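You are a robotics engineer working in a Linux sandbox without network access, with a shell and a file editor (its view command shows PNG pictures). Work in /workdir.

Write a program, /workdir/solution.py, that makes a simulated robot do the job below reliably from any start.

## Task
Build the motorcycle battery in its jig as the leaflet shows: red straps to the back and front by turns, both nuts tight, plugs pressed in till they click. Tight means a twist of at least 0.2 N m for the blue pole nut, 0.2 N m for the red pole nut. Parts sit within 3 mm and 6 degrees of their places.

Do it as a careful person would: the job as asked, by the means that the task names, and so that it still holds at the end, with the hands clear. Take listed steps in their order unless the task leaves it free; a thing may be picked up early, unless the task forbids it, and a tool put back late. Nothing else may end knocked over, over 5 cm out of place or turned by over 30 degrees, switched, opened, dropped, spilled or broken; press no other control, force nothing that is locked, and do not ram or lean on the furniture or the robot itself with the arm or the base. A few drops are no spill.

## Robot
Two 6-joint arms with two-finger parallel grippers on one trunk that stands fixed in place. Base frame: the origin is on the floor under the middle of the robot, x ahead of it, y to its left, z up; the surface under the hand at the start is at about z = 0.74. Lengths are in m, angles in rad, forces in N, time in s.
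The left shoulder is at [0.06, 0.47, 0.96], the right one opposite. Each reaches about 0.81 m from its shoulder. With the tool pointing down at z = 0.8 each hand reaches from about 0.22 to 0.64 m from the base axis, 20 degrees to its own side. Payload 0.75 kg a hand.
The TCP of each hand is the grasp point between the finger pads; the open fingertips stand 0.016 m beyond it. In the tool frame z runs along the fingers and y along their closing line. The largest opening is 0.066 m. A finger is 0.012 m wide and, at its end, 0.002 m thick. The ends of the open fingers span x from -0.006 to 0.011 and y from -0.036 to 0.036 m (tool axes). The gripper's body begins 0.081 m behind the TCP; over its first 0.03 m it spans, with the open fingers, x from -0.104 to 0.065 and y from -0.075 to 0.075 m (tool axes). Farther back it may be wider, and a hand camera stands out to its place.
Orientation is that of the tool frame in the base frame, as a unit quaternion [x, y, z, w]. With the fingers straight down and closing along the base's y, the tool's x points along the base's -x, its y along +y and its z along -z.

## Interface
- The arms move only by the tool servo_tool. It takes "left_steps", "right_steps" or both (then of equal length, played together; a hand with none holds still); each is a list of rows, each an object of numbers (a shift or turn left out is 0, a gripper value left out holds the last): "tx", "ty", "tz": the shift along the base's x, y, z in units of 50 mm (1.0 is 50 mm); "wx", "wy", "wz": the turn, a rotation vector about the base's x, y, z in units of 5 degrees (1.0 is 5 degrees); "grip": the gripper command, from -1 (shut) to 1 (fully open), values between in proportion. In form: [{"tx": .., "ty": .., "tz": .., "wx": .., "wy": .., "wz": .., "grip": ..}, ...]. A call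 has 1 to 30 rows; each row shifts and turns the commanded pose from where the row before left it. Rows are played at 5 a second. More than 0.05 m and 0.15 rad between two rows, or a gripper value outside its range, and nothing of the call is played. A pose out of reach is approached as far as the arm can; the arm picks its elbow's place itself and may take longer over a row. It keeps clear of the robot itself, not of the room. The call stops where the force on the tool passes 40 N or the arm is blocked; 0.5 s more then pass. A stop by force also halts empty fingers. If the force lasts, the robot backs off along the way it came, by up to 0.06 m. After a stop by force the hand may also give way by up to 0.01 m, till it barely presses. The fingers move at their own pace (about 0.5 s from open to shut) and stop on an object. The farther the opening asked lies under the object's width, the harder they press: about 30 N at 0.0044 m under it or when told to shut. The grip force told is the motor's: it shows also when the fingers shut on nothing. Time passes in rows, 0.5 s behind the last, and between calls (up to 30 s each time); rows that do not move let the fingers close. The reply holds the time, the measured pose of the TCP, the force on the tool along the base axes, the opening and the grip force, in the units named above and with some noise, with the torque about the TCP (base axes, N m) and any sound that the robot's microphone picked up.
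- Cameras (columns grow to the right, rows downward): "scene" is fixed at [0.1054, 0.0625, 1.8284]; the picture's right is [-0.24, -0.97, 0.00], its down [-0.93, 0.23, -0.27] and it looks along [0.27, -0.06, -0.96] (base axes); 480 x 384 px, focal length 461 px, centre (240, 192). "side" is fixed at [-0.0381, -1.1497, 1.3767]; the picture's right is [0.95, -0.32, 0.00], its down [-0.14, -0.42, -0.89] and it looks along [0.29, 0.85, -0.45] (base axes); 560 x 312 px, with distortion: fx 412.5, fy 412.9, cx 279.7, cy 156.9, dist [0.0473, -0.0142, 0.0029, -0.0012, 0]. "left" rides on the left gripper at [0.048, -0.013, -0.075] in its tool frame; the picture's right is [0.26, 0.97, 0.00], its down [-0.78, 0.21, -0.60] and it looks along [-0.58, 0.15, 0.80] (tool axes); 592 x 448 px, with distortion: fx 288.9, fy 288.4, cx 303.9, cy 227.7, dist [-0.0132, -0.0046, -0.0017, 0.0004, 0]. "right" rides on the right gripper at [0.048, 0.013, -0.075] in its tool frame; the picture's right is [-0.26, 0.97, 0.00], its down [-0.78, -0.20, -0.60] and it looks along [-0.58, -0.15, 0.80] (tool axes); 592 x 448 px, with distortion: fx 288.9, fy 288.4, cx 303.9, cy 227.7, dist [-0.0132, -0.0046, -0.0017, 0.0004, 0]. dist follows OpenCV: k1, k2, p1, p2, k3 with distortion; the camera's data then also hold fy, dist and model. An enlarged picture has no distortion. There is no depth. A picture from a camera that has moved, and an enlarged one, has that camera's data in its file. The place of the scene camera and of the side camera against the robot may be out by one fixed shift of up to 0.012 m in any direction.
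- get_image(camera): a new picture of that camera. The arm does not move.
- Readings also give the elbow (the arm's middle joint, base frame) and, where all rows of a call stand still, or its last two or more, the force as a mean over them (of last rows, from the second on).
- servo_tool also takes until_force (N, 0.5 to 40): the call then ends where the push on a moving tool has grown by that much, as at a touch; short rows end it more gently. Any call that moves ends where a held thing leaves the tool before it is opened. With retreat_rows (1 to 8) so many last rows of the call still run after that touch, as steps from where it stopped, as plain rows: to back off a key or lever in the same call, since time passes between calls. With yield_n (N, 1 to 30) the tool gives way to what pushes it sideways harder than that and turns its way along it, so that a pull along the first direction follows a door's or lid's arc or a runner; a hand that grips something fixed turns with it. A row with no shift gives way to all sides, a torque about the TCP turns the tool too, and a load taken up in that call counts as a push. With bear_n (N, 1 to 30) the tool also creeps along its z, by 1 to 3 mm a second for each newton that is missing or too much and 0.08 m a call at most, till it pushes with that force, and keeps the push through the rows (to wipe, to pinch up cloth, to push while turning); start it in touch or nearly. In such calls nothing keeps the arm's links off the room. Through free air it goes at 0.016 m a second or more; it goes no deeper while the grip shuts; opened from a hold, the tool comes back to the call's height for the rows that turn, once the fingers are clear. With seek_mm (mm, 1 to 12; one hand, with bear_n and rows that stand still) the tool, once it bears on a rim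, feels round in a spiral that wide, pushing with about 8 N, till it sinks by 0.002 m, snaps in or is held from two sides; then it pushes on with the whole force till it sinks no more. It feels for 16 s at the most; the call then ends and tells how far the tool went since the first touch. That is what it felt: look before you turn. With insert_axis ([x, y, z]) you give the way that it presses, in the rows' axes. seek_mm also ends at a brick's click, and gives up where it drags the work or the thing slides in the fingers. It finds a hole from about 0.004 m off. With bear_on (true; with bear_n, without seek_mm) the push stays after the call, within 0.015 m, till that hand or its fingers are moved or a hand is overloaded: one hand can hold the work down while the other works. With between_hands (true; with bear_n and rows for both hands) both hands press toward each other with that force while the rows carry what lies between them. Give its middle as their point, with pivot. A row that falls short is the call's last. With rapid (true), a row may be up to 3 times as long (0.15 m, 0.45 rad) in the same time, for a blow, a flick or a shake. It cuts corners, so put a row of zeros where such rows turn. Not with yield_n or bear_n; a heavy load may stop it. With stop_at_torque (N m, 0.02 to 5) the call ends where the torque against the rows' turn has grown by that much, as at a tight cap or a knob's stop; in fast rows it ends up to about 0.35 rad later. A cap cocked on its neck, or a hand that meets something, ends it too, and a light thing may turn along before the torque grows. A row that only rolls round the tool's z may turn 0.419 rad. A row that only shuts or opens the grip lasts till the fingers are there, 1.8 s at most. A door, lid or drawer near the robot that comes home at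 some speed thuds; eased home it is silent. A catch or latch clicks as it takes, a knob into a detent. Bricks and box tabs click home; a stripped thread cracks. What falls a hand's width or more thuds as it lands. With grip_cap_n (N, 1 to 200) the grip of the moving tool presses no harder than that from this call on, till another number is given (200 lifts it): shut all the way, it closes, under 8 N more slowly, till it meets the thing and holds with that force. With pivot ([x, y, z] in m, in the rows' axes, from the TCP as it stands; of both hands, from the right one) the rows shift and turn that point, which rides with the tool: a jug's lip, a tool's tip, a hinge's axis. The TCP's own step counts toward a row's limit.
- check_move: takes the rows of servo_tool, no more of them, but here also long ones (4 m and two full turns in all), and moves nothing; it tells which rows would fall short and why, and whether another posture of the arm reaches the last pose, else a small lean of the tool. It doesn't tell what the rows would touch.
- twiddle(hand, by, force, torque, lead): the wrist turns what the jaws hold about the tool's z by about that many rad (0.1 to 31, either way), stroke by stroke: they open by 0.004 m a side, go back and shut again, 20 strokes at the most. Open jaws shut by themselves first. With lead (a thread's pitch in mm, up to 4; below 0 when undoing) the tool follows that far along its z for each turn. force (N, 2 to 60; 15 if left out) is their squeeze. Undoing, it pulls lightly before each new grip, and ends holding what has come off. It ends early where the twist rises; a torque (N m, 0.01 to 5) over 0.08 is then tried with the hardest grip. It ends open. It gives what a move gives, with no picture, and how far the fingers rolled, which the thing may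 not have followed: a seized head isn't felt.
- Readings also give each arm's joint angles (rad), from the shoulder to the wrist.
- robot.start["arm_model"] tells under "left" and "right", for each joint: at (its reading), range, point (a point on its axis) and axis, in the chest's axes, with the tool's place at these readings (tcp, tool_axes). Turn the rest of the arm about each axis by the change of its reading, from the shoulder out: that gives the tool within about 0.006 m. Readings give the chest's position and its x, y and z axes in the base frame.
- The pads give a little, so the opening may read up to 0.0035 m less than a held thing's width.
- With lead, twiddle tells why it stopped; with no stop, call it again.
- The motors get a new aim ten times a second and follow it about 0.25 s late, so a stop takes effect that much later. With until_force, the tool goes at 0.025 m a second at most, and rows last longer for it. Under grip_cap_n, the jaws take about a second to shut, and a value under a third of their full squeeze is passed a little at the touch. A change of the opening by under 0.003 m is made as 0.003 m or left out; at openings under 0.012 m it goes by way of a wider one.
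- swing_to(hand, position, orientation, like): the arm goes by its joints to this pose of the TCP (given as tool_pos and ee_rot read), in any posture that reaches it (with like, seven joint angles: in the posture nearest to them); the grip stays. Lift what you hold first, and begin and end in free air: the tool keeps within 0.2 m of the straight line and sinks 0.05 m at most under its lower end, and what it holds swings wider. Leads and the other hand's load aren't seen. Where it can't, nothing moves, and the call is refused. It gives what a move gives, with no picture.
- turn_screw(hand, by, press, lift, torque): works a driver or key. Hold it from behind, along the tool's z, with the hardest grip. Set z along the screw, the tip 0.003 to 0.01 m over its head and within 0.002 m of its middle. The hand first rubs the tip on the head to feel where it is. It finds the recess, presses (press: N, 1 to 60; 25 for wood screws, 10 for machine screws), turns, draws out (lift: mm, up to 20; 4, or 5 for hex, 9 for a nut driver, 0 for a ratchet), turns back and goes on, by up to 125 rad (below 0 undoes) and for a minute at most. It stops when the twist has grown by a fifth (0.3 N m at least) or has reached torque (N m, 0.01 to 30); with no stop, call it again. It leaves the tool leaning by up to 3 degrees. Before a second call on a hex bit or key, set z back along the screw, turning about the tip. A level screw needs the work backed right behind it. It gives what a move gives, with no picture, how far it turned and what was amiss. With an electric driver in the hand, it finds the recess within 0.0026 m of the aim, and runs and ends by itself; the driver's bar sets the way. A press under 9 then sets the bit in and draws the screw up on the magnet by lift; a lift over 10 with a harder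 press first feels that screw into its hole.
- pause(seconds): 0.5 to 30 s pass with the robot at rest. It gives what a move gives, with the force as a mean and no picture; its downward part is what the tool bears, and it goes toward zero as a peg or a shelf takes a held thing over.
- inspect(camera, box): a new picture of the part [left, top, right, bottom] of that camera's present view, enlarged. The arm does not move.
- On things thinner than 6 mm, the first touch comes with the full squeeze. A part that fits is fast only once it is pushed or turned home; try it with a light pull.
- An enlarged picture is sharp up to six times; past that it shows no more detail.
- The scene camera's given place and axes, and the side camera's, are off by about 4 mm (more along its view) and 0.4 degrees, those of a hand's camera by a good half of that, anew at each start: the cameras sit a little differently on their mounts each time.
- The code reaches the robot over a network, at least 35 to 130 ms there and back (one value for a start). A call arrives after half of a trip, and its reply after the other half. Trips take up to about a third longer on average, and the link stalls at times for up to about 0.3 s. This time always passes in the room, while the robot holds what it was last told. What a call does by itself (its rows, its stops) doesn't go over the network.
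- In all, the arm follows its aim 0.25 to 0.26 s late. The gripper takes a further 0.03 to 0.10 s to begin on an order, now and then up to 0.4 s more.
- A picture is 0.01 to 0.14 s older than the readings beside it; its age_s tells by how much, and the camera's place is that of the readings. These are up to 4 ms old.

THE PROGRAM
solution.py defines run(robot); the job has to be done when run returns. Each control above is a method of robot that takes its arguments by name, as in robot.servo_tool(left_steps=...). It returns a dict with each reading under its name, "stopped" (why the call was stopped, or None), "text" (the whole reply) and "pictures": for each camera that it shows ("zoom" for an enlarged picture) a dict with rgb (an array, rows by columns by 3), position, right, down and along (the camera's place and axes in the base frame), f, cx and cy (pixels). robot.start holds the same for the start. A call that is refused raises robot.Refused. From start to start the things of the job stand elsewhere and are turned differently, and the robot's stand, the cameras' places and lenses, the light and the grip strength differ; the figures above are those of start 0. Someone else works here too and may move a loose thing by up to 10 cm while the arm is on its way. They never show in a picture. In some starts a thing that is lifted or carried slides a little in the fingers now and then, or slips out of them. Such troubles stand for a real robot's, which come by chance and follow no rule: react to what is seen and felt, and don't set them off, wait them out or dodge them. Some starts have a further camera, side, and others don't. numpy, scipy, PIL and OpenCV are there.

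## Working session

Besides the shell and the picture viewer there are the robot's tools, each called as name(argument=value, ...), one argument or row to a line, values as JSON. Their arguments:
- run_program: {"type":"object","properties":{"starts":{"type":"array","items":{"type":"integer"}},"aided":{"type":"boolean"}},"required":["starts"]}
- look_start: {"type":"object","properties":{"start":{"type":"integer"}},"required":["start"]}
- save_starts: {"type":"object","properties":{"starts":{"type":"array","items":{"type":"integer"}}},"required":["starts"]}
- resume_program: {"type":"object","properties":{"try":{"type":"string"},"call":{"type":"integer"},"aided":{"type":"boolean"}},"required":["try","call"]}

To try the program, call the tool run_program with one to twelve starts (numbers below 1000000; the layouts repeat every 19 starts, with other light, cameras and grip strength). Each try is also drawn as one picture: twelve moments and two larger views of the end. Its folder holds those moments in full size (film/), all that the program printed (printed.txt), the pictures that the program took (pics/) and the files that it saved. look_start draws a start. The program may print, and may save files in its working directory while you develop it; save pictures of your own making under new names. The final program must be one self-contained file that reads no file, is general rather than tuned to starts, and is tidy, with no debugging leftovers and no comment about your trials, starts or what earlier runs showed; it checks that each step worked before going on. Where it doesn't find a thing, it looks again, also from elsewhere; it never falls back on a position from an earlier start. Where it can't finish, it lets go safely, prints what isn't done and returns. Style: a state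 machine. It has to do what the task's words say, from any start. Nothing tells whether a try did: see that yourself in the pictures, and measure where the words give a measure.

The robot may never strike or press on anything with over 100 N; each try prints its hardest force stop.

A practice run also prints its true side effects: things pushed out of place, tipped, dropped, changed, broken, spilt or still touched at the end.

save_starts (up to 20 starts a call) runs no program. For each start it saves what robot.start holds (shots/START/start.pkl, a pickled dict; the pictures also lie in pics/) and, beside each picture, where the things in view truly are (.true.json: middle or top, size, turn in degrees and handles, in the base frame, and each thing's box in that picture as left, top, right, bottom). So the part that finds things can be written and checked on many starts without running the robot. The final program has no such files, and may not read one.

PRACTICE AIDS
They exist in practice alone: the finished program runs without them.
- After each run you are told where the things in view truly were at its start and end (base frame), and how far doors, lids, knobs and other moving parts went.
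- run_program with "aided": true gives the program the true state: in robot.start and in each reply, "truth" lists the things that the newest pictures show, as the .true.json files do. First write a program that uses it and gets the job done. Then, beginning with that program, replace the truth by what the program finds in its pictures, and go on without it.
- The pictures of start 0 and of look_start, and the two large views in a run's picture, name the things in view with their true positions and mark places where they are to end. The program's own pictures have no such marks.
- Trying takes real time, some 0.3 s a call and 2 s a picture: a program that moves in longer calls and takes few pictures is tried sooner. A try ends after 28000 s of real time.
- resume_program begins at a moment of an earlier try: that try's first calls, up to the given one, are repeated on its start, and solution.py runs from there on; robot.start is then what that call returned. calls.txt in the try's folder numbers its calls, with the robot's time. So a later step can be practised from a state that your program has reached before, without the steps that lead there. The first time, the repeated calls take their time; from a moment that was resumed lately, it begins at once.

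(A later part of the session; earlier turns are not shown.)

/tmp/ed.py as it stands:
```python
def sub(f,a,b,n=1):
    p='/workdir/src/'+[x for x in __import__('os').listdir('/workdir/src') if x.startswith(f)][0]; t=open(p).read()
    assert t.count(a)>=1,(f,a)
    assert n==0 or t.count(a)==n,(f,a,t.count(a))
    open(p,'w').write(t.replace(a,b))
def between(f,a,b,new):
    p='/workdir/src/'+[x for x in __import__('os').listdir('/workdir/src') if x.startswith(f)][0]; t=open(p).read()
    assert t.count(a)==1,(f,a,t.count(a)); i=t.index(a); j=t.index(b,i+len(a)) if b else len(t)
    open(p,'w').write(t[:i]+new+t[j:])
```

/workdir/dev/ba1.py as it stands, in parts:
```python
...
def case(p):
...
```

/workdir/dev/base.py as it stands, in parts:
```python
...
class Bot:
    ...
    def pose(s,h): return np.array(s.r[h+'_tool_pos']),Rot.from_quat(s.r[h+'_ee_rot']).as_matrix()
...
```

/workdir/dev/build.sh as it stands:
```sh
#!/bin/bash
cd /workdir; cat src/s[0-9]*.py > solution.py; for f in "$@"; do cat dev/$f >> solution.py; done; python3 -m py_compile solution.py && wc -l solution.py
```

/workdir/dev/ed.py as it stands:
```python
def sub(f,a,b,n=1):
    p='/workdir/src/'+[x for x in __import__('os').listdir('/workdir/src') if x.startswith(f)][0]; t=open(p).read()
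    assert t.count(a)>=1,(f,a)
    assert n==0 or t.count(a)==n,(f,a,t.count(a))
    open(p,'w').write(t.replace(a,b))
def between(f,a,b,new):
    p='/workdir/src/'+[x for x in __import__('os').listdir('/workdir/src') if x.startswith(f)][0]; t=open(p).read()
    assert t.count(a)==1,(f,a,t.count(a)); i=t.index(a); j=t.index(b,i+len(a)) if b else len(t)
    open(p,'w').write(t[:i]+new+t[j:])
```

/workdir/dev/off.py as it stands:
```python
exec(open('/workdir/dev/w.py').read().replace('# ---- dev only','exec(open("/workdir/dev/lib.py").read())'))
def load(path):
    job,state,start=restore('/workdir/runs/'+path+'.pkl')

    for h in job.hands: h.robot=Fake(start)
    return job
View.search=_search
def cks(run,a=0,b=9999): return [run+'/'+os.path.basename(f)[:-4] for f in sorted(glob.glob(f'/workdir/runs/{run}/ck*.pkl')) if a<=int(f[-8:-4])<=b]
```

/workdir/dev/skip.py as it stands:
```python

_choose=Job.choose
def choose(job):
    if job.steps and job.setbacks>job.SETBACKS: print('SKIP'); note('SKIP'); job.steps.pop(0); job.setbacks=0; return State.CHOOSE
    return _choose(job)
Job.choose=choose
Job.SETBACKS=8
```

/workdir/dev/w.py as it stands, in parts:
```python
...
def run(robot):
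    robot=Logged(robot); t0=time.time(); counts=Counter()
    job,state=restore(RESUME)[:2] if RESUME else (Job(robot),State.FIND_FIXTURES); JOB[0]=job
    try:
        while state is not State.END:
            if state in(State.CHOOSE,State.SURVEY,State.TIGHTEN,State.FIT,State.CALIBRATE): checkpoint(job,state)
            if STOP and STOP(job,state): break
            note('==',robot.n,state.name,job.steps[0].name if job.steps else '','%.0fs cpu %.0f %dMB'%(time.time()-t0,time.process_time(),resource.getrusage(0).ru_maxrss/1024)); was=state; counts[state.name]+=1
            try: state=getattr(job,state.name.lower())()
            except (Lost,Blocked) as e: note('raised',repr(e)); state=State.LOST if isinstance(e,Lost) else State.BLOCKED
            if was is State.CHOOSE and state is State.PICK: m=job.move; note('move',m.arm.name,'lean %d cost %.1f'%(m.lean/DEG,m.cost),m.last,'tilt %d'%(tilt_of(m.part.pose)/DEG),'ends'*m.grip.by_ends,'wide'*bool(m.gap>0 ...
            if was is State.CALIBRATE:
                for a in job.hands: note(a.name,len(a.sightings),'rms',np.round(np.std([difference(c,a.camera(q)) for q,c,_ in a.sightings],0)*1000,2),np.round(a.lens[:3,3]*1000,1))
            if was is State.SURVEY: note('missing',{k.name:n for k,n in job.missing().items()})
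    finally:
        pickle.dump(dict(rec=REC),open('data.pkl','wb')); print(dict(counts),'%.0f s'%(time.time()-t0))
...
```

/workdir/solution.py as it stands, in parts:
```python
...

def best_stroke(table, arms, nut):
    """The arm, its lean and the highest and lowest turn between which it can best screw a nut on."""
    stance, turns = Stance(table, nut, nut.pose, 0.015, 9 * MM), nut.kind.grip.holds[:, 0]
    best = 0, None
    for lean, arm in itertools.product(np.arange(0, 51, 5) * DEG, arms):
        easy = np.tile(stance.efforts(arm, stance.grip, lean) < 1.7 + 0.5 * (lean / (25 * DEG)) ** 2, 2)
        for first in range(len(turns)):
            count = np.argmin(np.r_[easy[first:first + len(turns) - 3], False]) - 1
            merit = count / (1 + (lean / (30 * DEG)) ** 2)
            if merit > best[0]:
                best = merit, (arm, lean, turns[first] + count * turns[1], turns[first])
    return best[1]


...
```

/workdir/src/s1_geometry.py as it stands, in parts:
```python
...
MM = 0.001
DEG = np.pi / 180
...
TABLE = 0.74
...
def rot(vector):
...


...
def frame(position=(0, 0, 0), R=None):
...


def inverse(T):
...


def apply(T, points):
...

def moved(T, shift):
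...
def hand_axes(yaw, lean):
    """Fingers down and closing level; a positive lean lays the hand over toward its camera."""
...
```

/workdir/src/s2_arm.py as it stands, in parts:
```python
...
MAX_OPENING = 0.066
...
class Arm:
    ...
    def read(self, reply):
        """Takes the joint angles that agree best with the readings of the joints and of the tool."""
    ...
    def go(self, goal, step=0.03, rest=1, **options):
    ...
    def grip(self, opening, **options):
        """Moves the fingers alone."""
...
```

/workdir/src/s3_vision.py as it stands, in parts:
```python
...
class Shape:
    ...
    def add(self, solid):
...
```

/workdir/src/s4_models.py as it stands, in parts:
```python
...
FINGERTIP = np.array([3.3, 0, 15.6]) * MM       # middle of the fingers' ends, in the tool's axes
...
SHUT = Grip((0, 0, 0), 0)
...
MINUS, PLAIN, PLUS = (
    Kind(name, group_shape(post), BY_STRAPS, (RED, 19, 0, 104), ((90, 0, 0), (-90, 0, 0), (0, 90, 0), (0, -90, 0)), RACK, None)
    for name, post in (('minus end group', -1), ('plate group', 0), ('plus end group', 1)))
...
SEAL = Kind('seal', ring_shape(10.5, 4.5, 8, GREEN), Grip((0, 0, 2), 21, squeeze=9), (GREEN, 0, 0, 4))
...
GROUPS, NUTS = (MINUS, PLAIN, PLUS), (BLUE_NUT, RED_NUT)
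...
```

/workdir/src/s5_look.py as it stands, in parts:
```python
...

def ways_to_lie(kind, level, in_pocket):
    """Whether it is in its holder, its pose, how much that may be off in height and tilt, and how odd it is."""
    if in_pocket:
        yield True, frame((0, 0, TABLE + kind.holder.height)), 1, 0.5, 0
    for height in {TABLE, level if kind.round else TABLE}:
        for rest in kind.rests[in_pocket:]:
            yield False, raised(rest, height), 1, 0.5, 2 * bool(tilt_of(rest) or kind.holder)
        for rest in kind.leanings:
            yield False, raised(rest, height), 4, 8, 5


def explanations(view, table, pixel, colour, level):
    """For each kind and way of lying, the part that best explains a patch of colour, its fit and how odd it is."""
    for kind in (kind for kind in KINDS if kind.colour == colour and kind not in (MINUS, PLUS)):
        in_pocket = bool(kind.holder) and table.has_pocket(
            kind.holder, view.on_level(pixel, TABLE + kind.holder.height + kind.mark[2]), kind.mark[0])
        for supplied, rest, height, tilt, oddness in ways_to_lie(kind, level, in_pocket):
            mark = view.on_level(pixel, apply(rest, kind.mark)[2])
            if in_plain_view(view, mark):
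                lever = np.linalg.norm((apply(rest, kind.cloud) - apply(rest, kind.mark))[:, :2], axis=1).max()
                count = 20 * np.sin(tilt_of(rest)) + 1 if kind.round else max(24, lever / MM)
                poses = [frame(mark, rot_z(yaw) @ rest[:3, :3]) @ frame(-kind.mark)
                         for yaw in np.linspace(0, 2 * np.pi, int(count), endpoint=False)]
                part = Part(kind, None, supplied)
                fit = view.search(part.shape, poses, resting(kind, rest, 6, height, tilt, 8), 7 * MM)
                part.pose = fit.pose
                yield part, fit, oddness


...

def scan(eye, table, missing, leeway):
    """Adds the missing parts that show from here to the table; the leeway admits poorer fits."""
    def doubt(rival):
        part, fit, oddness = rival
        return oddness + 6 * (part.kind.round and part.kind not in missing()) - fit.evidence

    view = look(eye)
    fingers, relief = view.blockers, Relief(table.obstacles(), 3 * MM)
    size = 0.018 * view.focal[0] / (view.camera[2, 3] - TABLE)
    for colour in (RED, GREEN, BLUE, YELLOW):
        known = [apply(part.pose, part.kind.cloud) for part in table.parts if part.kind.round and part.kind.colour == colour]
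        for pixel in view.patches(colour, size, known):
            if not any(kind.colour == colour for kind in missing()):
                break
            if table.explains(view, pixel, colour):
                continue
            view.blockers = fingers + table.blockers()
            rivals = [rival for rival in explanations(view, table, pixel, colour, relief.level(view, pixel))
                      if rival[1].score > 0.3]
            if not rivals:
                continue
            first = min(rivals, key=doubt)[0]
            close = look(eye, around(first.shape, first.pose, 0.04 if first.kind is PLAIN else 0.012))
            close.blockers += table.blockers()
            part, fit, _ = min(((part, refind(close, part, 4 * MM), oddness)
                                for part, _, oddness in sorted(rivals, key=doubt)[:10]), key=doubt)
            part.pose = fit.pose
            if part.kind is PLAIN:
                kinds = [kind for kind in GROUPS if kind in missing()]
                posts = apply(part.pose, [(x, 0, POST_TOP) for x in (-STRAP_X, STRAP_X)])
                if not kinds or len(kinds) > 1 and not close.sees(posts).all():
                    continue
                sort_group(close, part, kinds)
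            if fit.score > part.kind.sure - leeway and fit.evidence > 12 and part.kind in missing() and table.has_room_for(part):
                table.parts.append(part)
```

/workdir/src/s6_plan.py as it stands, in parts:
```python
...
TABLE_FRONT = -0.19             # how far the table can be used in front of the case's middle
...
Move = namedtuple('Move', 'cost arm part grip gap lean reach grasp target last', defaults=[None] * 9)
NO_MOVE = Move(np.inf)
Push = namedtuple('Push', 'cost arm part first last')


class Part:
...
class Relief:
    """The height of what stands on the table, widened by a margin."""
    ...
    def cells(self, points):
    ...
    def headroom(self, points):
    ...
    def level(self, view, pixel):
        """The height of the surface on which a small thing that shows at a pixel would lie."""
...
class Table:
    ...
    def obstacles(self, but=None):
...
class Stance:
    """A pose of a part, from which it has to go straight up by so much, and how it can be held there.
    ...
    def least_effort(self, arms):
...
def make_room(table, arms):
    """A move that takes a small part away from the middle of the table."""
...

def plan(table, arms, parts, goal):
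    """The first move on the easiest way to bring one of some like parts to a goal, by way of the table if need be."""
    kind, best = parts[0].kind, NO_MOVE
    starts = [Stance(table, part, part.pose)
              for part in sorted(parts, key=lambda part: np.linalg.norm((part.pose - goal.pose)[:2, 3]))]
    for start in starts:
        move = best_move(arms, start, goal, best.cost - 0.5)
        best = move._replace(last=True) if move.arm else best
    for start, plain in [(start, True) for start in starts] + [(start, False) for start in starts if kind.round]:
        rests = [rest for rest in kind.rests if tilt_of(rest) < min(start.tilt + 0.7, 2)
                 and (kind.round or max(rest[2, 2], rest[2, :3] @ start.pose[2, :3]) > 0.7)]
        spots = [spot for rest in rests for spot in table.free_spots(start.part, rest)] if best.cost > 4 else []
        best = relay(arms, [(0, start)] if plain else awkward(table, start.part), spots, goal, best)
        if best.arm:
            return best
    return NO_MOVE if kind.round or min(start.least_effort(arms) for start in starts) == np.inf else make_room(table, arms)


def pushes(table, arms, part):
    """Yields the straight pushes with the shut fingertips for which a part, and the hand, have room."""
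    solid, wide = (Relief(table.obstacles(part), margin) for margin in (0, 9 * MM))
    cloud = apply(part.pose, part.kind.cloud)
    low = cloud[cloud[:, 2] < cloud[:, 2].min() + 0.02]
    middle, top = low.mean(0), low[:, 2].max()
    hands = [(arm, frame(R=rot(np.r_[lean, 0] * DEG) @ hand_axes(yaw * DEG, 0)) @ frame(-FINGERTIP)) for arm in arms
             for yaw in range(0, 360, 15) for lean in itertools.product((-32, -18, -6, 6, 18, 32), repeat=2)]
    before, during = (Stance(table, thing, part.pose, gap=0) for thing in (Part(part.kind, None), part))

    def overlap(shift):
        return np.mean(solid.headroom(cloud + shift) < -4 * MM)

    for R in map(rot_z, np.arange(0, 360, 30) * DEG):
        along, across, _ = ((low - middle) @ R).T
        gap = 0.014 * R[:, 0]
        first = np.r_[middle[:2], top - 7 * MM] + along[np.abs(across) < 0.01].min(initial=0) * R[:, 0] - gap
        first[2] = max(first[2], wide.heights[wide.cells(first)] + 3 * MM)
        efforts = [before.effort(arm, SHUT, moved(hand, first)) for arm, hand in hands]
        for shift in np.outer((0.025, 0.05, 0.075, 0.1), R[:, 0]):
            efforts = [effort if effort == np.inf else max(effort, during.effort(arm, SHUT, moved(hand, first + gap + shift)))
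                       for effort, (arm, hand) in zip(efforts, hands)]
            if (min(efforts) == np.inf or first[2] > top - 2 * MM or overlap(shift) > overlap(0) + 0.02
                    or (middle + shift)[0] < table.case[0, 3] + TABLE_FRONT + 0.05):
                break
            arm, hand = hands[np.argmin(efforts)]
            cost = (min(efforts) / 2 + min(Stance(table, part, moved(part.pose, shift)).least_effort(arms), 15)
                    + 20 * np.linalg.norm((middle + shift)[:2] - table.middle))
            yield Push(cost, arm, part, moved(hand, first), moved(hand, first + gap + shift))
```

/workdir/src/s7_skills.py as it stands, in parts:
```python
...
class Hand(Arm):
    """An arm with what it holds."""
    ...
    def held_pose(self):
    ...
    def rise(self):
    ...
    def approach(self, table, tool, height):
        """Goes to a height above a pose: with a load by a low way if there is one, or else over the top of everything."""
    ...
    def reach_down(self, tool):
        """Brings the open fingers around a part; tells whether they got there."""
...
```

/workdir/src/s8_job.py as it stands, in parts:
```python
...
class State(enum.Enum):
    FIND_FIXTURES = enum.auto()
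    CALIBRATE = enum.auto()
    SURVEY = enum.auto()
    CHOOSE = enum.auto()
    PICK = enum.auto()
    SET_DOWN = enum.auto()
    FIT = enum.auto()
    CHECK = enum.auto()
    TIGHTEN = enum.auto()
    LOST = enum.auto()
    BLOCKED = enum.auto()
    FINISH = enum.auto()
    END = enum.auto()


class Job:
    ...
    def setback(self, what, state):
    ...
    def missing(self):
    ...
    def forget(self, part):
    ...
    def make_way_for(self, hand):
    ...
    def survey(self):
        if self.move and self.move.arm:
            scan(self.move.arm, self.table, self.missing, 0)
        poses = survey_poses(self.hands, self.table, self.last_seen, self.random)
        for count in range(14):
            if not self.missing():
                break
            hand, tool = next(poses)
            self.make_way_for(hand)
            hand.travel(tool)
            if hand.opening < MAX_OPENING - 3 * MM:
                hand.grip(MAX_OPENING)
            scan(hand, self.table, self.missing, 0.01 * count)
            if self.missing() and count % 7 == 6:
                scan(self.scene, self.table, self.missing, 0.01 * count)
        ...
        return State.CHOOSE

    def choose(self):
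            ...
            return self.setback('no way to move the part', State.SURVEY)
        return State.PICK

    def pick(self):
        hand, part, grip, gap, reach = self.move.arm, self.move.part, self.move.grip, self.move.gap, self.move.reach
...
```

```bash
cd /workdir && cat > /tmp/e.py <<'EOF'
import sys; sys.path.insert(0,'/workdir/dev')
from ed import *
between('s6','def pushes(',None,'''def best_stroke(table, arms, nut):
    """The arm, its lean and the highest and lowest turn between which it can best screw a nut on."""
    stance, turns = Stance(table, nut, nut.pose, 0.015, 9 * MM), nut.kind.grip.holds[:, 0]
    best = 0, None
    for lean, arm in itertools.product(np.arange(0, 51, 5) * DEG, arms):
        easy = np.tile(stance.efforts(arm, stance.grip, lean) < 1.7 + 0.5 * (lean / (25 * DEG)) ** 2, 2)
        for first in range(len(turns)):
            count = np.argmin(np.r_[easy[first:first + len(turns) - 3], False]) - 1
            merit = count / (1 + (lean / (30 * DEG)) ** 2)
            if merit > best[0]:
                best = merit, (arm, lean, turns[first] + count * turns[1], turns[first])
    return best[1]
''')
sub('s6','''def plan(table, arms, parts, goal):''','''def pushes(table, arms, part):
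    """Yields the straight pushes with the shut fingertips that bring a part to a better place."""
    solid, wide = (Relief(table.obstacles(part), margin) for margin in (0, 9 * MM))
    cloud = apply(part.pose, part.kind.cloud)
    low = cloud[cloud[:, 2] < cloud[:, 2].min() + 0.02]
    middle, top = low.mean(0), low[:, 2].max()
    hands = [(arm, frame(R=rot(np.r_[lean, 0] * DEG) @ hand_axes(yaw * DEG, 0)) @ frame(-FINGERTIP)) for arm in arms
             for yaw in range(0, 360, 15) for lean in itertools.product((-32, -18, -6, 6, 18, 32), repeat=2)]
    before, during = (Stance(table, thing, part.pose, gap=0) for thing in (Part(part.kind, None), part))

    def overlap(shift):
        return np.mean(solid.headroom(cloud + shift) < -4 * MM)

    def trouble(shift):
        return (min(Stance(table, part, moved(part.pose, shift)).least_effort(arms), 15)
                + 40 * np.linalg.norm((middle + shift)[:2] - table.middle))

    now = trouble(np.zeros(3))
    for R in map(rot_z, np.arange(0, 360, 30) * DEG):
        along, across, _ = ((low - middle) @ R).T
        gap = 0.014 * R[:, 0]
        first = np.r_[middle[:2], top - 7 * MM] + along[np.abs(across) < 0.01].min(initial=0) * R[:, 0] - gap
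        first[2] = max(first[2], wide.heights[wide.cells(first)] + 3 * MM)
        efforts = [before.effort(arm, SHUT, moved(hand, first), 0.15) for arm, hand in hands]
        for shift in np.outer((0.012, 0.025, 0.05, 0.075, 0.1), R[:, 0]):
            efforts = [effort if effort == np.inf else max(effort, during.effort(arm, SHUT, moved(hand, first + gap + shift), 0.15))
                       for effort, (arm, hand) in zip(efforts, hands)]
            if (min(efforts) == np.inf or first[2] > top - 2 * MM or overlap(shift) > overlap(0) + 0.02
                    or (middle + shift)[0] < table.case[0, 3] + TABLE_FRONT + 0.05):
                break
            if (then := trouble(shift)) < now:
                arm, hand = hands[np.argmin(efforts)]
                reach = inverse(part.pose) @ moved(hand, first)
                yield Move(then + min(efforts) / 3, arm, part, SHUT, 0, 0, reach, reach, moved(part.pose, gap + shift), False)


def plan(table, arms, parts, goal):''')
sub('s6','''    return NO_MOVE if kind.round or min(start.least_effort(arms) for start in starts) == np.inf else make_room(table, arms)
''','''    if not kind.round and min(start.least_effort(arms) for start in starts) < np.inf:
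        best = make_room(table, arms)
    return best if best.arm else min((move for part in parts if not part.supplied for move in pushes(table, arms, part)),
                                     key=lambda move: move.cost, default=NO_MOVE)
''')
sub('s6','''Push = namedtuple('Push', 'cost arm part first last')
''','')
sub('s8','''    PICK = enum.auto()
''','''    PUSH = enum.auto()
    PICK = enum.auto()
''')
sub('s8','''        return State.PICK

''','''        return State.PUSH if self.move.grip is SHUT else State.PICK

    def push(self):
        hand, part, reach = self.move.arm, self.move.part, self.move.reach
        self.make_way_for(hand)
        hand.rise()
        hand.grip(0, grip_cap_n=15)
        hand.approach(self.table, part.pose @ reach, 0.04)
        if hand.reach_down(part.pose @ reach):
            hand.go(self.move.target @ reach, 5 * MM, touching=True, until_force=18)
        hand.rise()
        hand.grip(MAX_OPENING)
        self.forget(part)
        return self.setback('the part had to be pushed from where it lay', State.SURVEY)

''')
sub('s5','def ways_to_lie(kind, level, in_pocket):','def ways_to_lie(kind, level, in_pocket, propped):')
sub('s5','        for rest in kind.leanings:','        for rest in kind.leanings if propped else ():')
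sub('s5','def explanations(view, table, pixel, colour, level):','def explanations(view, table, pixel, colour, level, propped):')
sub('s5','ways_to_lie(kind, level, in_pocket):\n            mark','ways_to_lie(kind, level, in_pocket, kind.round or kind in propped):\n            mark')
sub('s5','''def scan(eye, table, missing, leeway):
    """Adds the missing parts that show from here to the table; the leeway admits poorer fits."""
''','''def scan(eye, table, missing, count):
    """Adds the missing parts that show from here to the table.

    The more views there have been before, the poorer the fits and the odder the poses that it admits.
    """
''')
sub('s5','''            rivals = [rival for rival in explanations(view, table, pixel, colour, relief.level(view, pixel))
''','''            propped = {PLAIN if kind in GROUPS else kind for kind in missing() if count > 1 and table.pockets}
            rivals = [rival for rival in explanations(view, table, pixel, colour, relief.level(view, pixel), propped)
''')
sub('s5','part.kind.sure - leeway and','part.kind.sure - 0.01 * count and')
sub('s8','self.missing, 0.01 * count)','self.missing, count)',0)
EOF
python3 /tmp/e.py && dev/build.sh && cat > dev/pu.py <<'EOF'
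exec(open('/workdir/dev/off.py').read())
for ck in sys.argv[1:]:
    job=load(ck); t=job.table; t.middle=np.array([t.case[0, 3] + TABLE_FRONT + 0.08, 0])
    for part in [p for p in t.parts if p.kind in GROUPS and not p.fitted and not p.supplied]:
        print(ck,part.kind.name,np.round((apply(part.pose,part.kind.middle)-t.case[:3,3])*1000),np.round(part.pose[:3,:3].T,2).tolist(),Stance(t,part,part.pose).least_effort(job.hands))
        t0=time.time()
        for p in sorted(pushes(t,job.hands,part),key=lambda p:p.cost)[:4]:
            a,b=(apply(x@p.reach,FINGERTIP)-t.case[:3,3] for x in (part.pose,p.target))
            print('  %.1f'%p.cost,p.arm.name,np.round(a*1000),np.round((b-a)*1000),np.round((part.pose@p.reach)[:3,2],2))
        print(time.time()-t0)
EOF
python3 dev/pu.py 032_start27/ck0155; cat dev/tum.py; ls runs/032_start34/pics | sed -n '150,175p' | tr '\n' ' '; grep -n '^24[0-9]\|^27[0-9]\|^28[0-9]' runs/032_start34/calls.txt | cut -c1-80 | head -30
```

```text
2196 solution.py
032_start27/ck0155 minus end group [-13. 120.   9.] [[-0.04, 1.0, -0.0], [-0.0, 0.0, 1.0], [1.0, 0.04, 0.0]] inf
  27.3 left [ 41. 118.  11.] [-26.   0.   0.] [-0.1  -0.1  -0.99]
  27.6 left [ 41. 118.  11.] [-39.   0.   0.] [-0.1  -0.1  -0.99]
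43.37655019760132
exec(open('/workdir/dev/off.py').read())
def coarse(r,k):
    v=V(r); v.image=cv2.resize(v.image,None,fx=1/k,fy=1/k,interpolation=cv2.INTER_AREA); v.focal=v.focal/k; v.centre=(v.centre+.5)/k-.5; v.size=np.array(v.image.shape[1::-1]); return v
def test(run,ck,ids,colour=YELLOW):
    job=load(run+'/'+ck); T=job.table; R={int(r['tag'].split()[0]):r for r in pickle.load(open(f'/workdir/runs/{run}/data.pkl','rb'))['rec']}
    T.parts=[p for p in T.parts if p.fitted]; T.holders=Shape(); P=T.pockets; T.pockets=[]
    for h,f in P:
        h=TRAY if h.height==TRAY.height else RACK; T.pockets.append((h,f)); T.holders.solids.append((h.screen if h is TRAY else h.solid,inverse(frame(f))))
    relief=Relief(T.obstacles(),3*MM); out=[]
    for i in ids:
        r=R[i]; close=V(r); view=coarse(r,r['focal'][0]/289); t=time.time()
        u=view.pixels(apply(r['pose'],PLUG.mark)); size=0.018*view.focal[0]/(view.camera[2,3]-TABLE)
        pixel=min(view.patches(colour,size,[]),key=lambda p:np.linalg.norm(p-u)); view.blockers=close.blockers=T.blockers()
        rivals=[q for q in explanations(view,T,pixel,colour,relief.level(view,pixel)) if q[1].score>0.3]
        rivals=sorted(rivals,key=lambda q:q[2]-q[1].evidence+6*(q[0].kind is BUSH))[:10]
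        res=sorted(((p,refind(close,p,4*MM),o,f) for p,f,o in rivals),key=lambda q:q[2]-q[1].evidence+6*(q[0].kind is BUSH))
        print(run,i,'%.1fs'%(time.time()-t),' | '.join('%s%s %d° z%.0f %.2f/%d (%.2f)'%(p.kind.name,'*'*p.supplied,tilt_of(f.pose)/DEG,(apply(f.pose,p.kind.middle)[2]-TABLE)*1000,f.score,f.evidence-o,c.score) for p,f,o,c in res[:3]))
        if res: out.append(cv2.resize(draw(close,res[0][0].shape,res[0][1].pose),None,fx=.5,fy=.5,interpolation=cv2.INTER_AREA))
    return out
import glob
def last(run): return os.path.basename(sorted(glob.glob(f'/workdir/runs/{run}/ck*.pkl'))[-1])[:-4]
if __name__=='__main__':
    o=test('031_start16',last('031_start16'),[631,645,675,683,425])+test('031_start14',last('031_start14'),[775,777,846])+test('031_start17',last('031_start17'),[83,99,505,523])
    sheet(o,4,'/workdir/pics/s.png')
132_zoom.png 134_zoom.json 134_zoom.png 135_zoom.json 135_zoom.png 136_zoom.json 136_zoom.png 137_zoom.json 137_zoom.png 138_zoom.json 138_zoom.png 139_zoom.json 139_zoom.png 140_zoom.json 140_zoom.png 141_zoom.json 141_zoom.png 142_zoom.json 142_zoom.png 143_zoom.json 143_zoom.png 144_zoom.json 144_zoom.png 148_right.json 148_right.png 149_zoom.json 240:240 534.0 s servo_tool
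241:241 535.2 s servo_tool
242:242 536.8 s servo_tool
243:243 536.9 s inspect
244:244 536.9 s get_image
245:245 543.2 s inspect
246:246 547.5 s inspect
247:247 550.0 s servo_tool
248:248 553.4 s servo_tool
249:249 554.7 s servo_tool
270:270 590.2 s servo_tool
271:271 590.3 s inspect
272:272 591.5 s servo_tool
273:273 592.3 s servo_tool
274:274 598.5 s servo_tool
275:275 599.9 s servo_tool
276:276 600.0 s inspect
277:277 600.2 s get_image
278:278 602.0 s servo_tool
279:279 606.4 s servo_tool
280:280 607.2 s servo_tool
281:281 607.3 s get_image
282:282 613.0 s inspect
283:283 616.9 s inspect
284:284 620.4 s inspect
285:285 623.2 s inspect
286:286 625.9 s inspect
287:287 628.7 s servo_tool
288:288 628.8 s get_image
289:289 634.0 s servo_tool
```

```bash
cd /workdir && cat > dev/x34.py <<'EOF'

DONE=set(); HIGH=[0]
def INJECT(job,part):
    if job.steps[0].name in DONE: return None
    DONE.add(job.steps[0].name)
    if DICE.random()>(0.5 if part.kind in GROUPS else 0.9): return None
    HIGH[0]=DICE.random()<(0.75 if part.kind in GROUPS else 0.5)
    return DICE.uniform(0.0,0.15) if HIGH[0] else DICE.uniform(0.05,0.3)
_inj_servo0=Hand.servo
def _inj_servo2(s,rows,**k):
    if s.part is not None and getattr(s,'budget',None) is not None and HIGH[0]:
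        z=s.held_pose()[2,3]-TABLE
        for r in rows:
            z+=0.05*r.get('tz',0)
            if z>0.075: HIGH[0]=0; break
            s.budget+=0.05*np.linalg.norm([r.get(a,0) for a in('tx','ty','tz')])
    return _inj_servo0(s,rows,**k)
Hand.servo=_inj_servo2
STOP=lambda job,state: job.steps and job.steps[0].kind is SEAL
EOF
sed -i 's/Job.SETBACKS=8/Job.SETBACKS=10/' dev/skip.py
sed -i "s/if was is State.CHOOSE and state is State.PICK:/if was is State.CHOOSE and state in(State.PICK,State.PUSH):/" dev/w.py
sed -i "s/AB={/AB={'the part had to be pushed from where it lay':'PUSH',/" dev/sum.py
dev/build.sh w.py skip.py x34.py
```

```text
2348 solution.py
```

run_program(
  starts=[46,47,48,49,50,51,52,53],
  aided=true,
)

```text
start 46: the program ran to its end; ended at 1240 s after 597 calls; force stops 0; side effects: none; picture: runs/034_start46/film.png
truly, at the start (base frame, m): minus end group middle [0.54, 0.402, 0.816], turned -90.0 degrees; small plate group middle [0.54, 0.51, 0.8], turned -90.0 degrees; small plate group middle [0.54, 0.33, 0.8], turned -90.0 degrees; small plate group middle [0.54, 0.438, 0.8], turned -90.0 degrees; small plate group middle [0.54, 0.366, 0.8], turned -90.0 degrees; plus end group middle [0.54, 0.474, 0.816], turned 90.0 degrees; small battery cover middle [0.674, -0.129, 0.758], turned 59.0 degrees; post seal middle [0.46, 0.131, 0.744], turned 81.0 degrees; terminal bush middle [0.585, -0.299, 0.744], turned -150.0 degrees; post seal middle [0.461, -0.02, 0.744], turned -92.0 degrees; terminal bush middle [0.656, 0.198, 0.744], turned -22.0 degrees; blue pole nut middle [0.465, -0.076, 0.747], turned -82.0 degrees; red pole nut middle [0.394, -0.116, 0.747], turned -107.0 degrees; filler plug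 middle [0.444, -0.213, 0.759], turned -90.0 degrees; filler plug middle [0.48, -0.213, 0.759], turned -90.0 degrees; filler plug middle [0.516, -0.213, 0.759], turned -90.0 degrees
truly, at the end (base frame, m): minus end group middle [0.56, 0.198, 0.822], turned -90.0 degrees; small plate group middle [0.561, 0.175, 0.806], turned 90.0 degrees; small plate group middle [0.56, 0.152, 0.806], turned -90.0 degrees; small plate group middle [0.561, 0.106, 0.806], turned -90.0 degrees; small plate group middle [0.56, 0.129, 0.806], turned 90.0 degrees; plus end group middle [0.561, 0.082, 0.822], turned 90.0 degrees; small battery cover middle [0.559, 0.141, 0.86], turned -90.0 degrees; post seal middle [0.46, 0.128, 0.744], turned 79.0 degrees; terminal bush middle [0.585, -0.299, 0.744], turned -150.0 degrees; post seal middle [0.525, -0.128, 0.744], turned -158.0 degrees; blue pole nut middle [0.465, -0.076, 0.747], turned -82.0 degrees; red pole nut middle [0.394, -0.116, 0.747], turned -107.0 degrees; filler plug middle [0.444, -0.213, 0.759], turned -90.0 degrees; filler plug middle [0.48, -0.213, 0.759], turned -90.0 degrees; filler plug middle [0.516, -0.213, 0.759], turned -90.0 degrees; filler plug middle [0.444, -0.247, 0.759], turned -90.0 degrees
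{'FIND_FIXTURES': 1, 'CALIBRATE': 1, 'SURVEY': 8, 'CHOOSE': 23, 'PICK': 21, 'FIT': 10, 'CHECK': 7, 'LOST': 4, 'SET_DOWN': 5, 'PUSH': 2} 1669 s

start 47: the program ran to its end; ended at 917 s after 440 calls; force stops 0; side effects: none; picture: runs/034_start47/film.png
truly, at the start (base frame, m): minus end group middle [0.44, 0.352, 0.816], turned -90.0 degrees; small plate group middle [0.44, 0.46, 0.8], turned -90.0 degrees; small plate group middle [0.44, 0.28, 0.8], turned -90.0 degrees; small plate group middle [0.44, 0.388, 0.8], turned -90.0 degrees; small plate group middle [0.44, 0.316, 0.8], turned -90.0 degrees; plus end group middle [0.44, 0.424, 0.816], turned 90.0 degrees; small battery cover middle [0.514, -0.106, 0.758], turned -109.0 degrees; post seal middle [0.591, -0.248, 0.744], turned -89.0 degrees; terminal bush middle [0.514, -0.231, 0.744], turned -51.0 degrees; post seal middle [0.347, -0.113, 0.744], turned 18.0 degrees; terminal bush middle [0.416, -0.363, 0.744], turned 158.0 degrees; blue pole nut middle [0.312, -0.166, 0.747], turned -100.0 degrees; red pole nut middle [0.417, -0.154, 0.747], turned -63.0 degrees; filler plug middle [0.344, -0.263, 0.759], turned -90.0 degrees; filler plug middle [0.38, -0.263, 0.759], turned -90.0 degrees; filler plug middle [0.416, -0.263, 0.759], turned -90.0 degrees
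truly, at the end (base frame, m): minus end group middle [0.459, 0.147, 0.822], turned -90.0 degrees; small plate group middle [0.46, 0.124, 0.806], turned 90.0 degrees; small plate group middle [0.459, 0.101, 0.806], turned -90.0 degrees; small plate group middle [0.459, 0.054, 0.806], turned -90.0 degrees; small plate group middle [0.46, 0.079, 0.806], turned 90.0 degrees; plus end group middle [0.459, 0.032, 0.822], turned 89.0 degrees; small battery cover middle [0.459, 0.09, 0.86], turned -90.0 degrees; post seal middle [0.591, -0.248, 0.744], turned -89.0 degrees; terminal bush middle [0.514, -0.231, 0.744], turned -51.0 degrees; post seal middle [0.347, -0.113, 0.744], turned 18.0 degrees; terminal bush middle [0.416, -0.363, 0.744], turned 158.0 degrees; blue pole nut middle [0.312, -0.166, 0.747], turned -100.0 degrees; red pole nut middle [0.412, -0.155, 0.747], turned -64.0 degrees; filler plug middle [0.344, -0.263, 0.759], turned -90.0 degrees; filler plug middle [0.38, -0.263, 0.759], turned -90.0 degrees; filler plug middle [0.416, -0.263, 0.759], turned -90.0 degrees
{'FIND_FIXTURES': 1, 'CALIBRATE': 1, 'SURVEY': 5, 'CHOOSE': 13, 'PICK': 13, 'FIT': 9, 'LOST': 3, 'CHECK': 8, 'SET_DOWN': 2} 1186 s

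start 48: the program ran to its end; ended at 1024 s after 432 calls; force stops 0; side effects: none; picture: runs/034_start48/film.png
truly, at the start (base frame, m): minus end group middle [0.39, 0.402, 0.816], turned -90.0 degrees; small plate group middle [0.39, 0.51, 0.8], turned -90.0 degrees; small plate group middle [0.39, 0.33, 0.8], turned -90.0 degrees; small plate group middle [0.39, 0.438, 0.8], turned -90.0 degrees; small plate group middle [0.39, 0.366, 0.8], turned -90.0 degrees; plus end group middle [0.39, 0.474, 0.816], turned 90.0 degrees; small battery cover middle [0.585, -0.268, 0.758], turned -49.0 degrees; post seal middle [0.248, 0.259, 0.744], turned -14.0 degrees; terminal bush middle [0.229, -0.215, 0.744], turned -43.0 degrees; post seal middle [0.503, 0.247, 0.744], turned 99.0 degrees; terminal bush middle [0.28, -0.048, 0.744], turned 108.0 degrees; blue pole nut middle [0.238, -0.064, 0.747], turned -82.0 degrees; red pole nut middle [0.471, -0.053, 0.747], turned 66.0 degrees; filler plug middle [0.294, -0.213, 0.759], turned -90.0 degrees; filler plug middle [0.33, -0.213, 0.759], turned -90.0 degrees; filler plug middle [0.366, -0.213, 0.759], turned -90.0 degrees
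truly, at the end (base frame, m): minus end group middle [0.409, 0.198, 0.822], turned -89.0 degrees; small plate group middle [0.41, 0.129, 0.806], turned 91.0 degrees; small plate group middle [0.41, 0.151, 0.806], turned -89.0 degrees; small plate group middle [0.411, 0.174, 0.806], turned 90.0 degrees; small plate group middle [0.411, 0.105, 0.806], turned -89.0 degrees; plus end group middle [0.41, 0.082, 0.822], turned 91.0 degrees; small battery cover middle [0.409, 0.141, 0.86], turned -90.0 degrees; post seal middle [0.248, 0.259, 0.744], turned -14.0 degrees; terminal bush middle [0.229, -0.215, 0.744], turned -43.0 degrees; post seal middle [0.503, 0.247, 0.744], turned 99.0 degrees; terminal bush middle [0.28, -0.048, 0.744], turned 108.0 degrees; blue pole nut middle [0.238, -0.064, 0.747], turned -82.0 degrees; red pole nut middle [0.456, -0.033, 0.747], turned 55.0 degrees; filler plug middle [0.294, -0.213, 0.759], turned -90.0 degrees; filler plug middle [0.33, -0.213, 0.759], turned -90.0 degrees; filler plug middle [0.366, -0.213, 0.759], turned -90.0 degrees
{'FIND_FIXTURES': 1, 'CALIBRATE': 1, 'SURVEY': 7, 'CHOOSE': 15, 'PICK': 13, 'LOST': 3, 'FIT': 8, 'CHECK': 7, 'SET_DOWN': 2, 'PUSH': 2} 1349 s

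start 49: the program ran to its end; ended at 1207 s after 456 calls; force stops 0; side effects: none; picture: runs/034_start49/film.png
truly, at the start (base frame, m): minus end group middle [0.44, 0.302, 0.816], turned -90.0 degrees; small plate group middle [0.44, 0.41, 0.8], turned -90.0 degrees; small plate group middle [0.44, 0.23, 0.8], turned -90.0 degrees; small plate group middle [0.44, 0.338, 0.8], turned -90.0 degrees; small plate group middle [0.44, 0.266, 0.8], turned -90.0 degrees; plus end group middle [0.44, 0.374, 0.816], turned 90.0 degrees; small battery cover middle [0.535, -0.168, 0.758], turned 126.0 degrees; post seal middle [0.31, 0.068, 0.744], turned 66.0 degrees; terminal bush middle [0.65, -0.306, 0.744], turned 167.0 degrees; post seal middle [0.325, 0.209, 0.744], turned 101.0 degrees; terminal bush middle [0.552, 0.003, 0.744], turned 147.0 degrees; blue pole nut middle [0.383, -0.186, 0.747], turned -55.0 degrees; red pole nut middle [0.353, -0.109, 0.747], turned -103.0 degrees; filler plug middle [0.344, -0.313, 0.759], turned -90.0 degrees; filler plug middle [0.38, -0.313, 0.759], turned -90.0 degrees; filler plug middle [0.416, -0.313, 0.759], turned -90.0 degrees
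truly, at the end (base frame, m): minus end group middle [0.46, 0.098, 0.822], turned -90.0 degrees; small plate group middle [0.46, 0.029, 0.806], turned 90.0 degrees; small plate group middle [0.459, 0.052, 0.806], turned -90.0 degrees; small plate group middle [0.46, 0.075, 0.806], turned 90.0 degrees; small plate group middle [0.459, 0.006, 0.806], turned -90.0 degrees; plus end group middle [0.458, -0.017, 0.822], turned 90.0 degrees; small battery cover middle [0.468, 0.09, 0.88], turned -97.0 degrees; post seal middle [0.542, 0.285, 0.744], turned 23.0 degrees; terminal bush middle [0.65, -0.306, 0.744], turned 167.0 degrees; post seal middle [0.325, 0.209, 0.744], turned 101.0 degrees; terminal bush middle [0.552, 0.003, 0.744], turned 147.0 degrees; blue pole nut middle [0.383, -0.186, 0.747], turned -55.0 degrees; red pole nut middle [0.353, -0.109, 0.747], turned -103.0 degrees; filler plug middle [0.344, -0.313, 0.759], turned -90.0 degrees; filler plug middle [0.38, -0.313, 0.759], turned -90.0 degrees; filler plug middle [0.416, -0.313, 0.759], turned -90.0 degrees
SKIP
{'FIND_FIXTURES': 1, 'CALIBRATE': 1, 'SURVEY': 9, 'CHOOSE': 16, 'PICK': 11, 'FIT': 10, 'CHECK': 7, 'LOST': 3, 'SET_DOWN': 1} 1780 s

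start 50: the program ran to its end; ended at 1336 s after 602 calls; force stops 0; side effects: none; picture: runs/034_start50/film.png
truly, at the start (base frame, m): minus end group middle [0.44, 0.302, 0.816], turned -90.0 degrees; small plate group middle [0.44, 0.41, 0.8], turned -90.0 degrees; small plate group middle [0.44, 0.23, 0.8], turned -90.0 degrees; small plate group middle [0.44, 0.338, 0.8], turned -90.0 degrees; small plate group middle [0.44, 0.266, 0.8], turned -90.0 degrees; plus end group middle [0.44, 0.374, 0.816], turned 90.0 degrees; small battery cover middle [0.651, -0.309, 0.758], turned 147.0 degrees; post seal middle [0.592, -0.03, 0.744], turned -65.0 degrees; terminal bush middle [0.319, -0.124, 0.744], turned 161.0 degrees; post seal middle [0.591, 0.085, 0.744], turned 121.0 degrees; terminal bush middle [0.329, 0.123, 0.744], turned 123.0 degrees; blue pole nut middle [0.442, -0.156, 0.747], turned -88.0 degrees; red pole nut middle [0.375, -0.134, 0.747], turned -51.0 degrees; filler plug middle [0.344, -0.313, 0.759], turned -90.0 degrees; filler plug middle [0.38, -0.313, 0.759], turned -90.0 degrees; filler plug middle [0.416, -0.313, 0.759], turned -90.0 degrees
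truly, at the end (base frame, m): minus end group middle [0.459, 0.097, 0.822], turned -90.0 degrees; small plate group middle [0.46, 0.075, 0.806], turned 90.0 degrees; small plate group middle [0.459, 0.053, 0.806], turned -90.0 degrees; small plate group middle [0.459, 0.029, 0.806], turned 91.0 degrees; small plate group middle [0.46, 0.006, 0.806], turned -91.0 degrees; plus end group middle [0.459, -0.017, 0.822], turned 91.0 degrees; small battery cover middle [0.459, 0.04, 0.86], turned -90.0 degrees; post seal middle [0.592, -0.03, 0.744], turned -65.0 degrees; terminal bush middle [0.319, -0.124, 0.744], turned 161.0 degrees; post seal middle [0.591, 0.085, 0.744], turned 121.0 degrees; terminal bush middle [0.329, 0.123, 0.744], turned 123.0 degrees; blue pole nut middle [0.442, -0.156, 0.747], turned -88.0 degrees; red pole nut middle [0.36, -0.19, 0.752], turned -56.0 degrees; filler plug middle [0.344, -0.313, 0.759], turned -90.0 degrees; filler plug middle [0.38, -0.313, 0.759], turned -90.0 degrees; filler plug middle [0.416, -0.313, 0.759], turned -90.0 degrees
{'FIND_FIXTURES': 1, 'CALIBRATE': 1, 'SURVEY': 12, 'CHOOSE': 20, 'PICK': 18, 'FIT': 13, 'LOST': 9, 'CHECK': 7, 'PUSH': 2, 'SET_DOWN': 2} 1883 s

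start 51: the program ran to its end; ended at 3785 s after 879 calls; force stops 0; side effects: mb group on the floor; picture: runs/034_start51/film.png
truly, at the start (base frame, m): minus end group middle [0.44, 0.302, 0.816], turned -90.0 degrees; small plate group middle [0.44, 0.41, 0.8], turned -90.0 degrees; small plate group middle [0.44, 0.23, 0.8], turned -90.0 degrees; small plate group middle [0.44, 0.338, 0.8], turned -90.0 degrees; small plate group middle [0.44, 0.266, 0.8], turned -90.0 degrees; plus end group middle [0.44, 0.374, 0.816], turned 90.0 degrees; small battery cover middle [0.523, -0.19, 0.758], turned 12.0 degrees; post seal middle [0.333, 0.102, 0.744], turned 25.0 degrees; terminal bush middle [0.552, -0.078, 0.744], turned 162.0 degrees; post seal middle [0.628, -0.092, 0.744], turned 17.0 degrees; terminal bush middle [0.362, 0.026, 0.744], turned -92.0 degrees; blue pole nut middle [0.345, -0.244, 0.747], turned -94.0 degrees; red pole nut middle [0.519, -0.281, 0.747], turned 78.0 degrees; filler plug middle [0.344, -0.313, 0.759], turned -90.0 degrees; filler plug middle [0.38, -0.313, 0.759], turned -90.0 degrees; filler plug middle [0.416, -0.313, 0.759], turned -90.0 degrees
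truly, at the end (base frame, m): minus end group middle [0.458, 0.097, 0.822], turned -90.0 degrees; small plate group middle [0.459, 0.075, 0.806], turned 90.0 degrees; small plate group middle [0.46, 0.051, 0.806], turned -90.0 degrees; small plate group middle [0.293, 0.025, 0.009], turned -165.0 degrees; small plate group middle [0.459, 0.006, 0.806], turned -90.0 degrees; plus end group middle [0.459, -0.018, 0.822], turned 90.0 degrees; small battery cover middle [0.459, 0.039, 0.86], turned -90.0 degrees; post seal middle [0.333, 0.102, 0.744], turned 25.0 degrees; terminal bush middle [0.552, -0.078, 0.744], turned 162.0 degrees; post seal middle [0.628, -0.092, 0.744], turned 17.0 degrees; terminal bush middle [0.363, 0.032, 0.744], turned -90.0 degrees; blue pole nut middle [0.345, -0.244, 0.747], turned -94.0 degrees; red pole nut middle [0.519, -0.281, 0.747], turned 78.0 degrees; filler plug middle [0.344, -0.313, 0.759], turned -90.0 degrees; filler plug middle [0.38, -0.313, 0.759], turned -90.0 degrees; filler plug middle [0.416, -0.313, 0.759], turned -90.0 degrees
SKIP
{'FIND_FIXTURES': 1, 'CALIBRATE': 1, 'SURVEY': 10, 'CHOOSE': 17, 'PICK': 12, 'FIT': 10, 'LOST': 5, 'CHECK': 6, 'SET_DOWN': 2} 5256 s

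start 52: the program ran to its end; ended at 132 s after 67 calls; force stops 0; side effects: none; picture: runs/034_start52/film.png
truly, at the start (base frame, m): minus end group middle [0.49, 0.402, 0.816], turned -90.0 degrees; small plate group middle [0.49, 0.51, 0.8], turned -90.0 degrees; small plate group middle [0.49, 0.33, 0.8], turned -90.0 degrees; small plate group middle [0.49, 0.438, 0.8], turned -90.0 degrees; small plate group middle [0.49, 0.366, 0.8], turned -90.0 degrees; plus end group middle [0.49, 0.474, 0.816], turned 90.0 degrees; small battery cover middle [0.604, -0.181, 0.758], turned 179.0 degrees; post seal middle [0.405, 0.036, 0.744], turned 22.0 degrees; terminal bush middle [0.609, -0.325, 0.744], turned 76.0 degrees; post seal middle [0.468, -0.318, 0.744], turned -81.0 degrees; terminal bush middle [0.403, 0.216, 0.744], turned -83.0 degrees; blue pole nut middle [0.343, -0.045, 0.747], turned -100.0 degrees; red pole nut middle [0.444, -0.031, 0.747], turned -111.0 degrees; filler plug middle [0.394, -0.213, 0.759], turned -90.0 degrees; filler plug middle [0.43, -0.213, 0.759], turned -90.0 degrees; filler plug middle [0.466, -0.213, 0.759], turned -90.0 degrees
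truly, at the end (base frame, m): minus end group middle [0.49, 0.402, 0.816], turned -90.0 degrees; small plate group middle [0.49, 0.51, 0.8], turned -90.0 degrees; small plate group middle [0.49, 0.33, 0.8], turned -90.0 degrees; small plate group middle [0.49, 0.438, 0.8], turned -90.0 degrees; small plate group middle [0.49, 0.366, 0.8], turned -90.0 degrees; plus end group middle [0.49, 0.474, 0.816], turned 90.0 degrees; small battery cover middle [0.604, -0.181, 0.758], turned 179.0 degrees; post seal middle [0.405, 0.036, 0.744], turned 22.0 degrees; terminal bush middle [0.609, -0.325, 0.744], turned 76.0 degrees; post seal middle [0.468, -0.318, 0.744], turned -81.0 degrees; terminal bush middle [0.403, 0.216, 0.744], turned -83.0 degrees; blue pole nut middle [0.343, -0.045, 0.747], turned -100.0 degrees; red pole nut middle [0.444, -0.031, 0.747], turned -111.0 degrees; filler plug middle [0.394, -0.213, 0.759], turned -90.0 degrees; filler plug middle [0.43, -0.213, 0.759], turned -90.0 degrees; filler plug middle [0.466, -0.213, 0.759], turned -90.0 degrees
The right hand does not find the case.
Not done: minus end group in cell 1, plate group in cell 3, plate group in cell 5, plate group in cell 2, plate group in cell 4, plus end group in cell 6, cover, seal on the minus post, seal on the plus post, bush on the minus post, bush on the plus post, blue nut on the minus post, red nut on the plus post, plug in cell 6, plug in cell 5, plug in cell 4, plug in cell 3, plug in cell 2, plug in cell 1
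{'FIND_FIXTURES': 1, 'CALIBRATE': 1, 'FINISH': 1} 92 s

start 53: the program ran to its end; ended at 12383 s after 1296 calls; force stops 1, the hardest at 42 N; side effects: none; picture: runs/034_start53/film.png
truly, at the start (base frame, m): minus end group middle [0.39, 0.202, 0.816], turned -90.0 degrees; small plate group middle [0.39, 0.31, 0.8], turned -90.0 degrees; small plate group middle [0.39, 0.13, 0.8], turned -90.0 degrees; small plate group middle [0.39, 0.238, 0.8], turned -90.0 degrees; small plate group middle [0.39, 0.166, 0.8], turned -90.0 degrees; plus end group middle [0.39, 0.274, 0.816], turned 90.0 degrees; small battery cover middle [0.473, -0.251, 0.758], turned 52.0 degrees; post seal middle [0.227, -0.182, 0.744], turned 164.0 degrees; terminal bush middle [0.676, -0.345, 0.744], turned 126.0 degrees; post seal middle [0.611, -0.371, 0.744], turned 140.0 degrees; terminal bush middle [0.286, -0.198, 0.744], turned -169.0 degrees; blue pole nut middle [0.362, -0.219, 0.747], turned -62.0 degrees; red pole nut middle [0.298, -0.289, 0.747], turned -64.0 degrees; filler plug middle [0.294, -0.413, 0.759], turned -90.0 degrees; filler plug middle [0.33, -0.413, 0.759], turned -90.0 degrees; filler plug middle [0.366, -0.413, 0.759], turned -90.0 degrees
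truly, at the end (base frame, m): minus end group middle [0.41, -0.002, 0.822], turned -89.0 degrees; small plate group middle [0.41, -0.095, 0.806], turned -90.0 degrees; small plate group middle [0.41, -0.049, 0.806], turned -90.0 degrees; small plate group middle [0.474, 0.239, 0.786], turned -83.0 degrees; small plate group middle [0.411, -0.026, 0.806], turned 90.0 degrees; plus end group middle [0.41, -0.117, 0.822], turned 89.0 degrees; small battery cover middle [0.28, -0.028, 0.756], turned -85.0 degrees; post seal middle [0.227, -0.182, 0.744], turned 164.0 degrees; terminal bush middle [0.676, -0.345, 0.744], turned 126.0 degrees; post seal middle [0.611, -0.371, 0.744], turned 140.0 degrees; terminal bush middle [0.286, -0.198, 0.744], turned -169.0 degrees; blue pole nut middle [0.369, -0.224, 0.747], turned -67.0 degrees; red pole nut middle [0.353, -0.359, 0.747], turned -39.0 degrees; filler plug middle [0.294, -0.413, 0.759], turned -90.0 degrees; filler plug middle [0.33, -0.413, 0.759], turned -90.0 degrees; filler plug middle [0.366, -0.413, 0.759], turned -90.0 degrees
SKIP
SKIP
{'FIND_FIXTURES': 1, 'CALIBRATE': 1, 'SURVEY': 14, 'CHOOSE': 22, 'PICK': 12, 'FIT': 9, 'CHECK': 5, 'LOST': 4, 'SET_DOWN': 1, 'PUSH': 1} 18923 s
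```

```bash
cd /workdir && python3 dev/sum.py 034
```

```text
034_start46
  126 plate group in cell 3: > D slip (-128,93,9 t90) >151:86 slid >173:0
  200 plate group in cell 5: > D slip (-120,-97,9 t90) >221:0
  275 plate group in cell 4: > PUSH >293:90r D slip (-126,-110,9 t90) >310:89r PUSH >325:90r MISS >345:89r MISS >367:89r MISS >383:89r MISS >399:89r >427:0
  454 plus end group in cell 6: > slip (-20,335,76 t0) >477:0
  502 cover: > gone >510:0r >530:0r >549:0r >569:0
034_start47
  0 minus end group in cell 1: > D slip (-146,249,70 t0) >164:0
  213 plate group in cell 5: > D slipseat (-159,62,9 t90) notseat >242:0
  288 plate group in cell 4: > MISS >305:88 gone >312:90
  363 cover: > D slip (29,-205,25 t10) >393:9r >416:0
034_start48
  0 minus end group in cell 1: > D slip (-13,269,76 t0) >149:0
  240 plate group in cell 4: > D slip (-146,375,33 t90) >259:90r >278:90r >297:0
  342 cover: > gone >350:0r PUSH >364:0r PUSH >380:0 D slip (-22,-192,18 t0) >405:0
034_start49
  175 plate group in cell 2: > D slip (-115,94,13 t95) >200:95
  225 plate group in cell 4: > D slip (-116,378,54 t0) >244:0
  270 plus end group in cell 6: > D slip (-108,-35,70 t0) >296:0
  320 cover: > notseat NOWAY >383:0r NOWAY NOWAY NOWAY ***SKIP***
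034_start50
  0 minus end group in cell 1: > D slip (-107,267,70 t0) >179:0 slip (-199,173,9 t90) >210:87 slip (-194,172,9 t90) >227:90
  281 plate group in cell 5: > D slip (-103,-18,54 t0) >302:0
  329 plate group in cell 2: > slip (-94,250,9 t90) >353:0
  379 plate group in cell 4: > PUSH >395:89r D slip (-92,341,9 t90) >410:89r PUSH >424:90r slip (-179,159,9 t90) >446:90r MISS >460:89r >480:0
  532 cover: > D slip (-12,-199,18 t0) >554:1 slip (-17,-201,18 t0) >576:0
034_start51
  0 minus end group in cell 1: > D slip (-119,258,70 t0) >186:0
  208 plate group in cell 3: > D slip (-100,23,54 t0) >233:0
  281 plate group in cell 2: > D slip (-160,-17,-731 t90) >384:0
  407 plate group in cell 4: NOSIGHT NOSIGHT NOSIGHT NOSIGHT ***SKIP***
  760 plus end group in cell 6: > D slip (-175,-128,9 t90) >789:89r >809:0
  830 cover: > D slip (-12,-206,18 t0) >849:0
034_start52
034_start53
  222 plate group in cell 3: > D slip (-129,108,9 t90) >247:86
  281 plate group in cell 5: > D slip (62,306,46 t115) >445:0
  502 plate group in cell 4: NOSIGHT NOSIGHT NOSIGHT NOSIGHT ***SKIP***
  998 plus end group in cell 6: > >1016:0 MISS >1025:0 slip (-64,-253,17 t90) >1047:88
  1069 cover: > D slip (-133,33,16 t166) >1138:4 gone NOWAY NOWAY >1224:89r PUSH NOWAY ***SKIP***
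```

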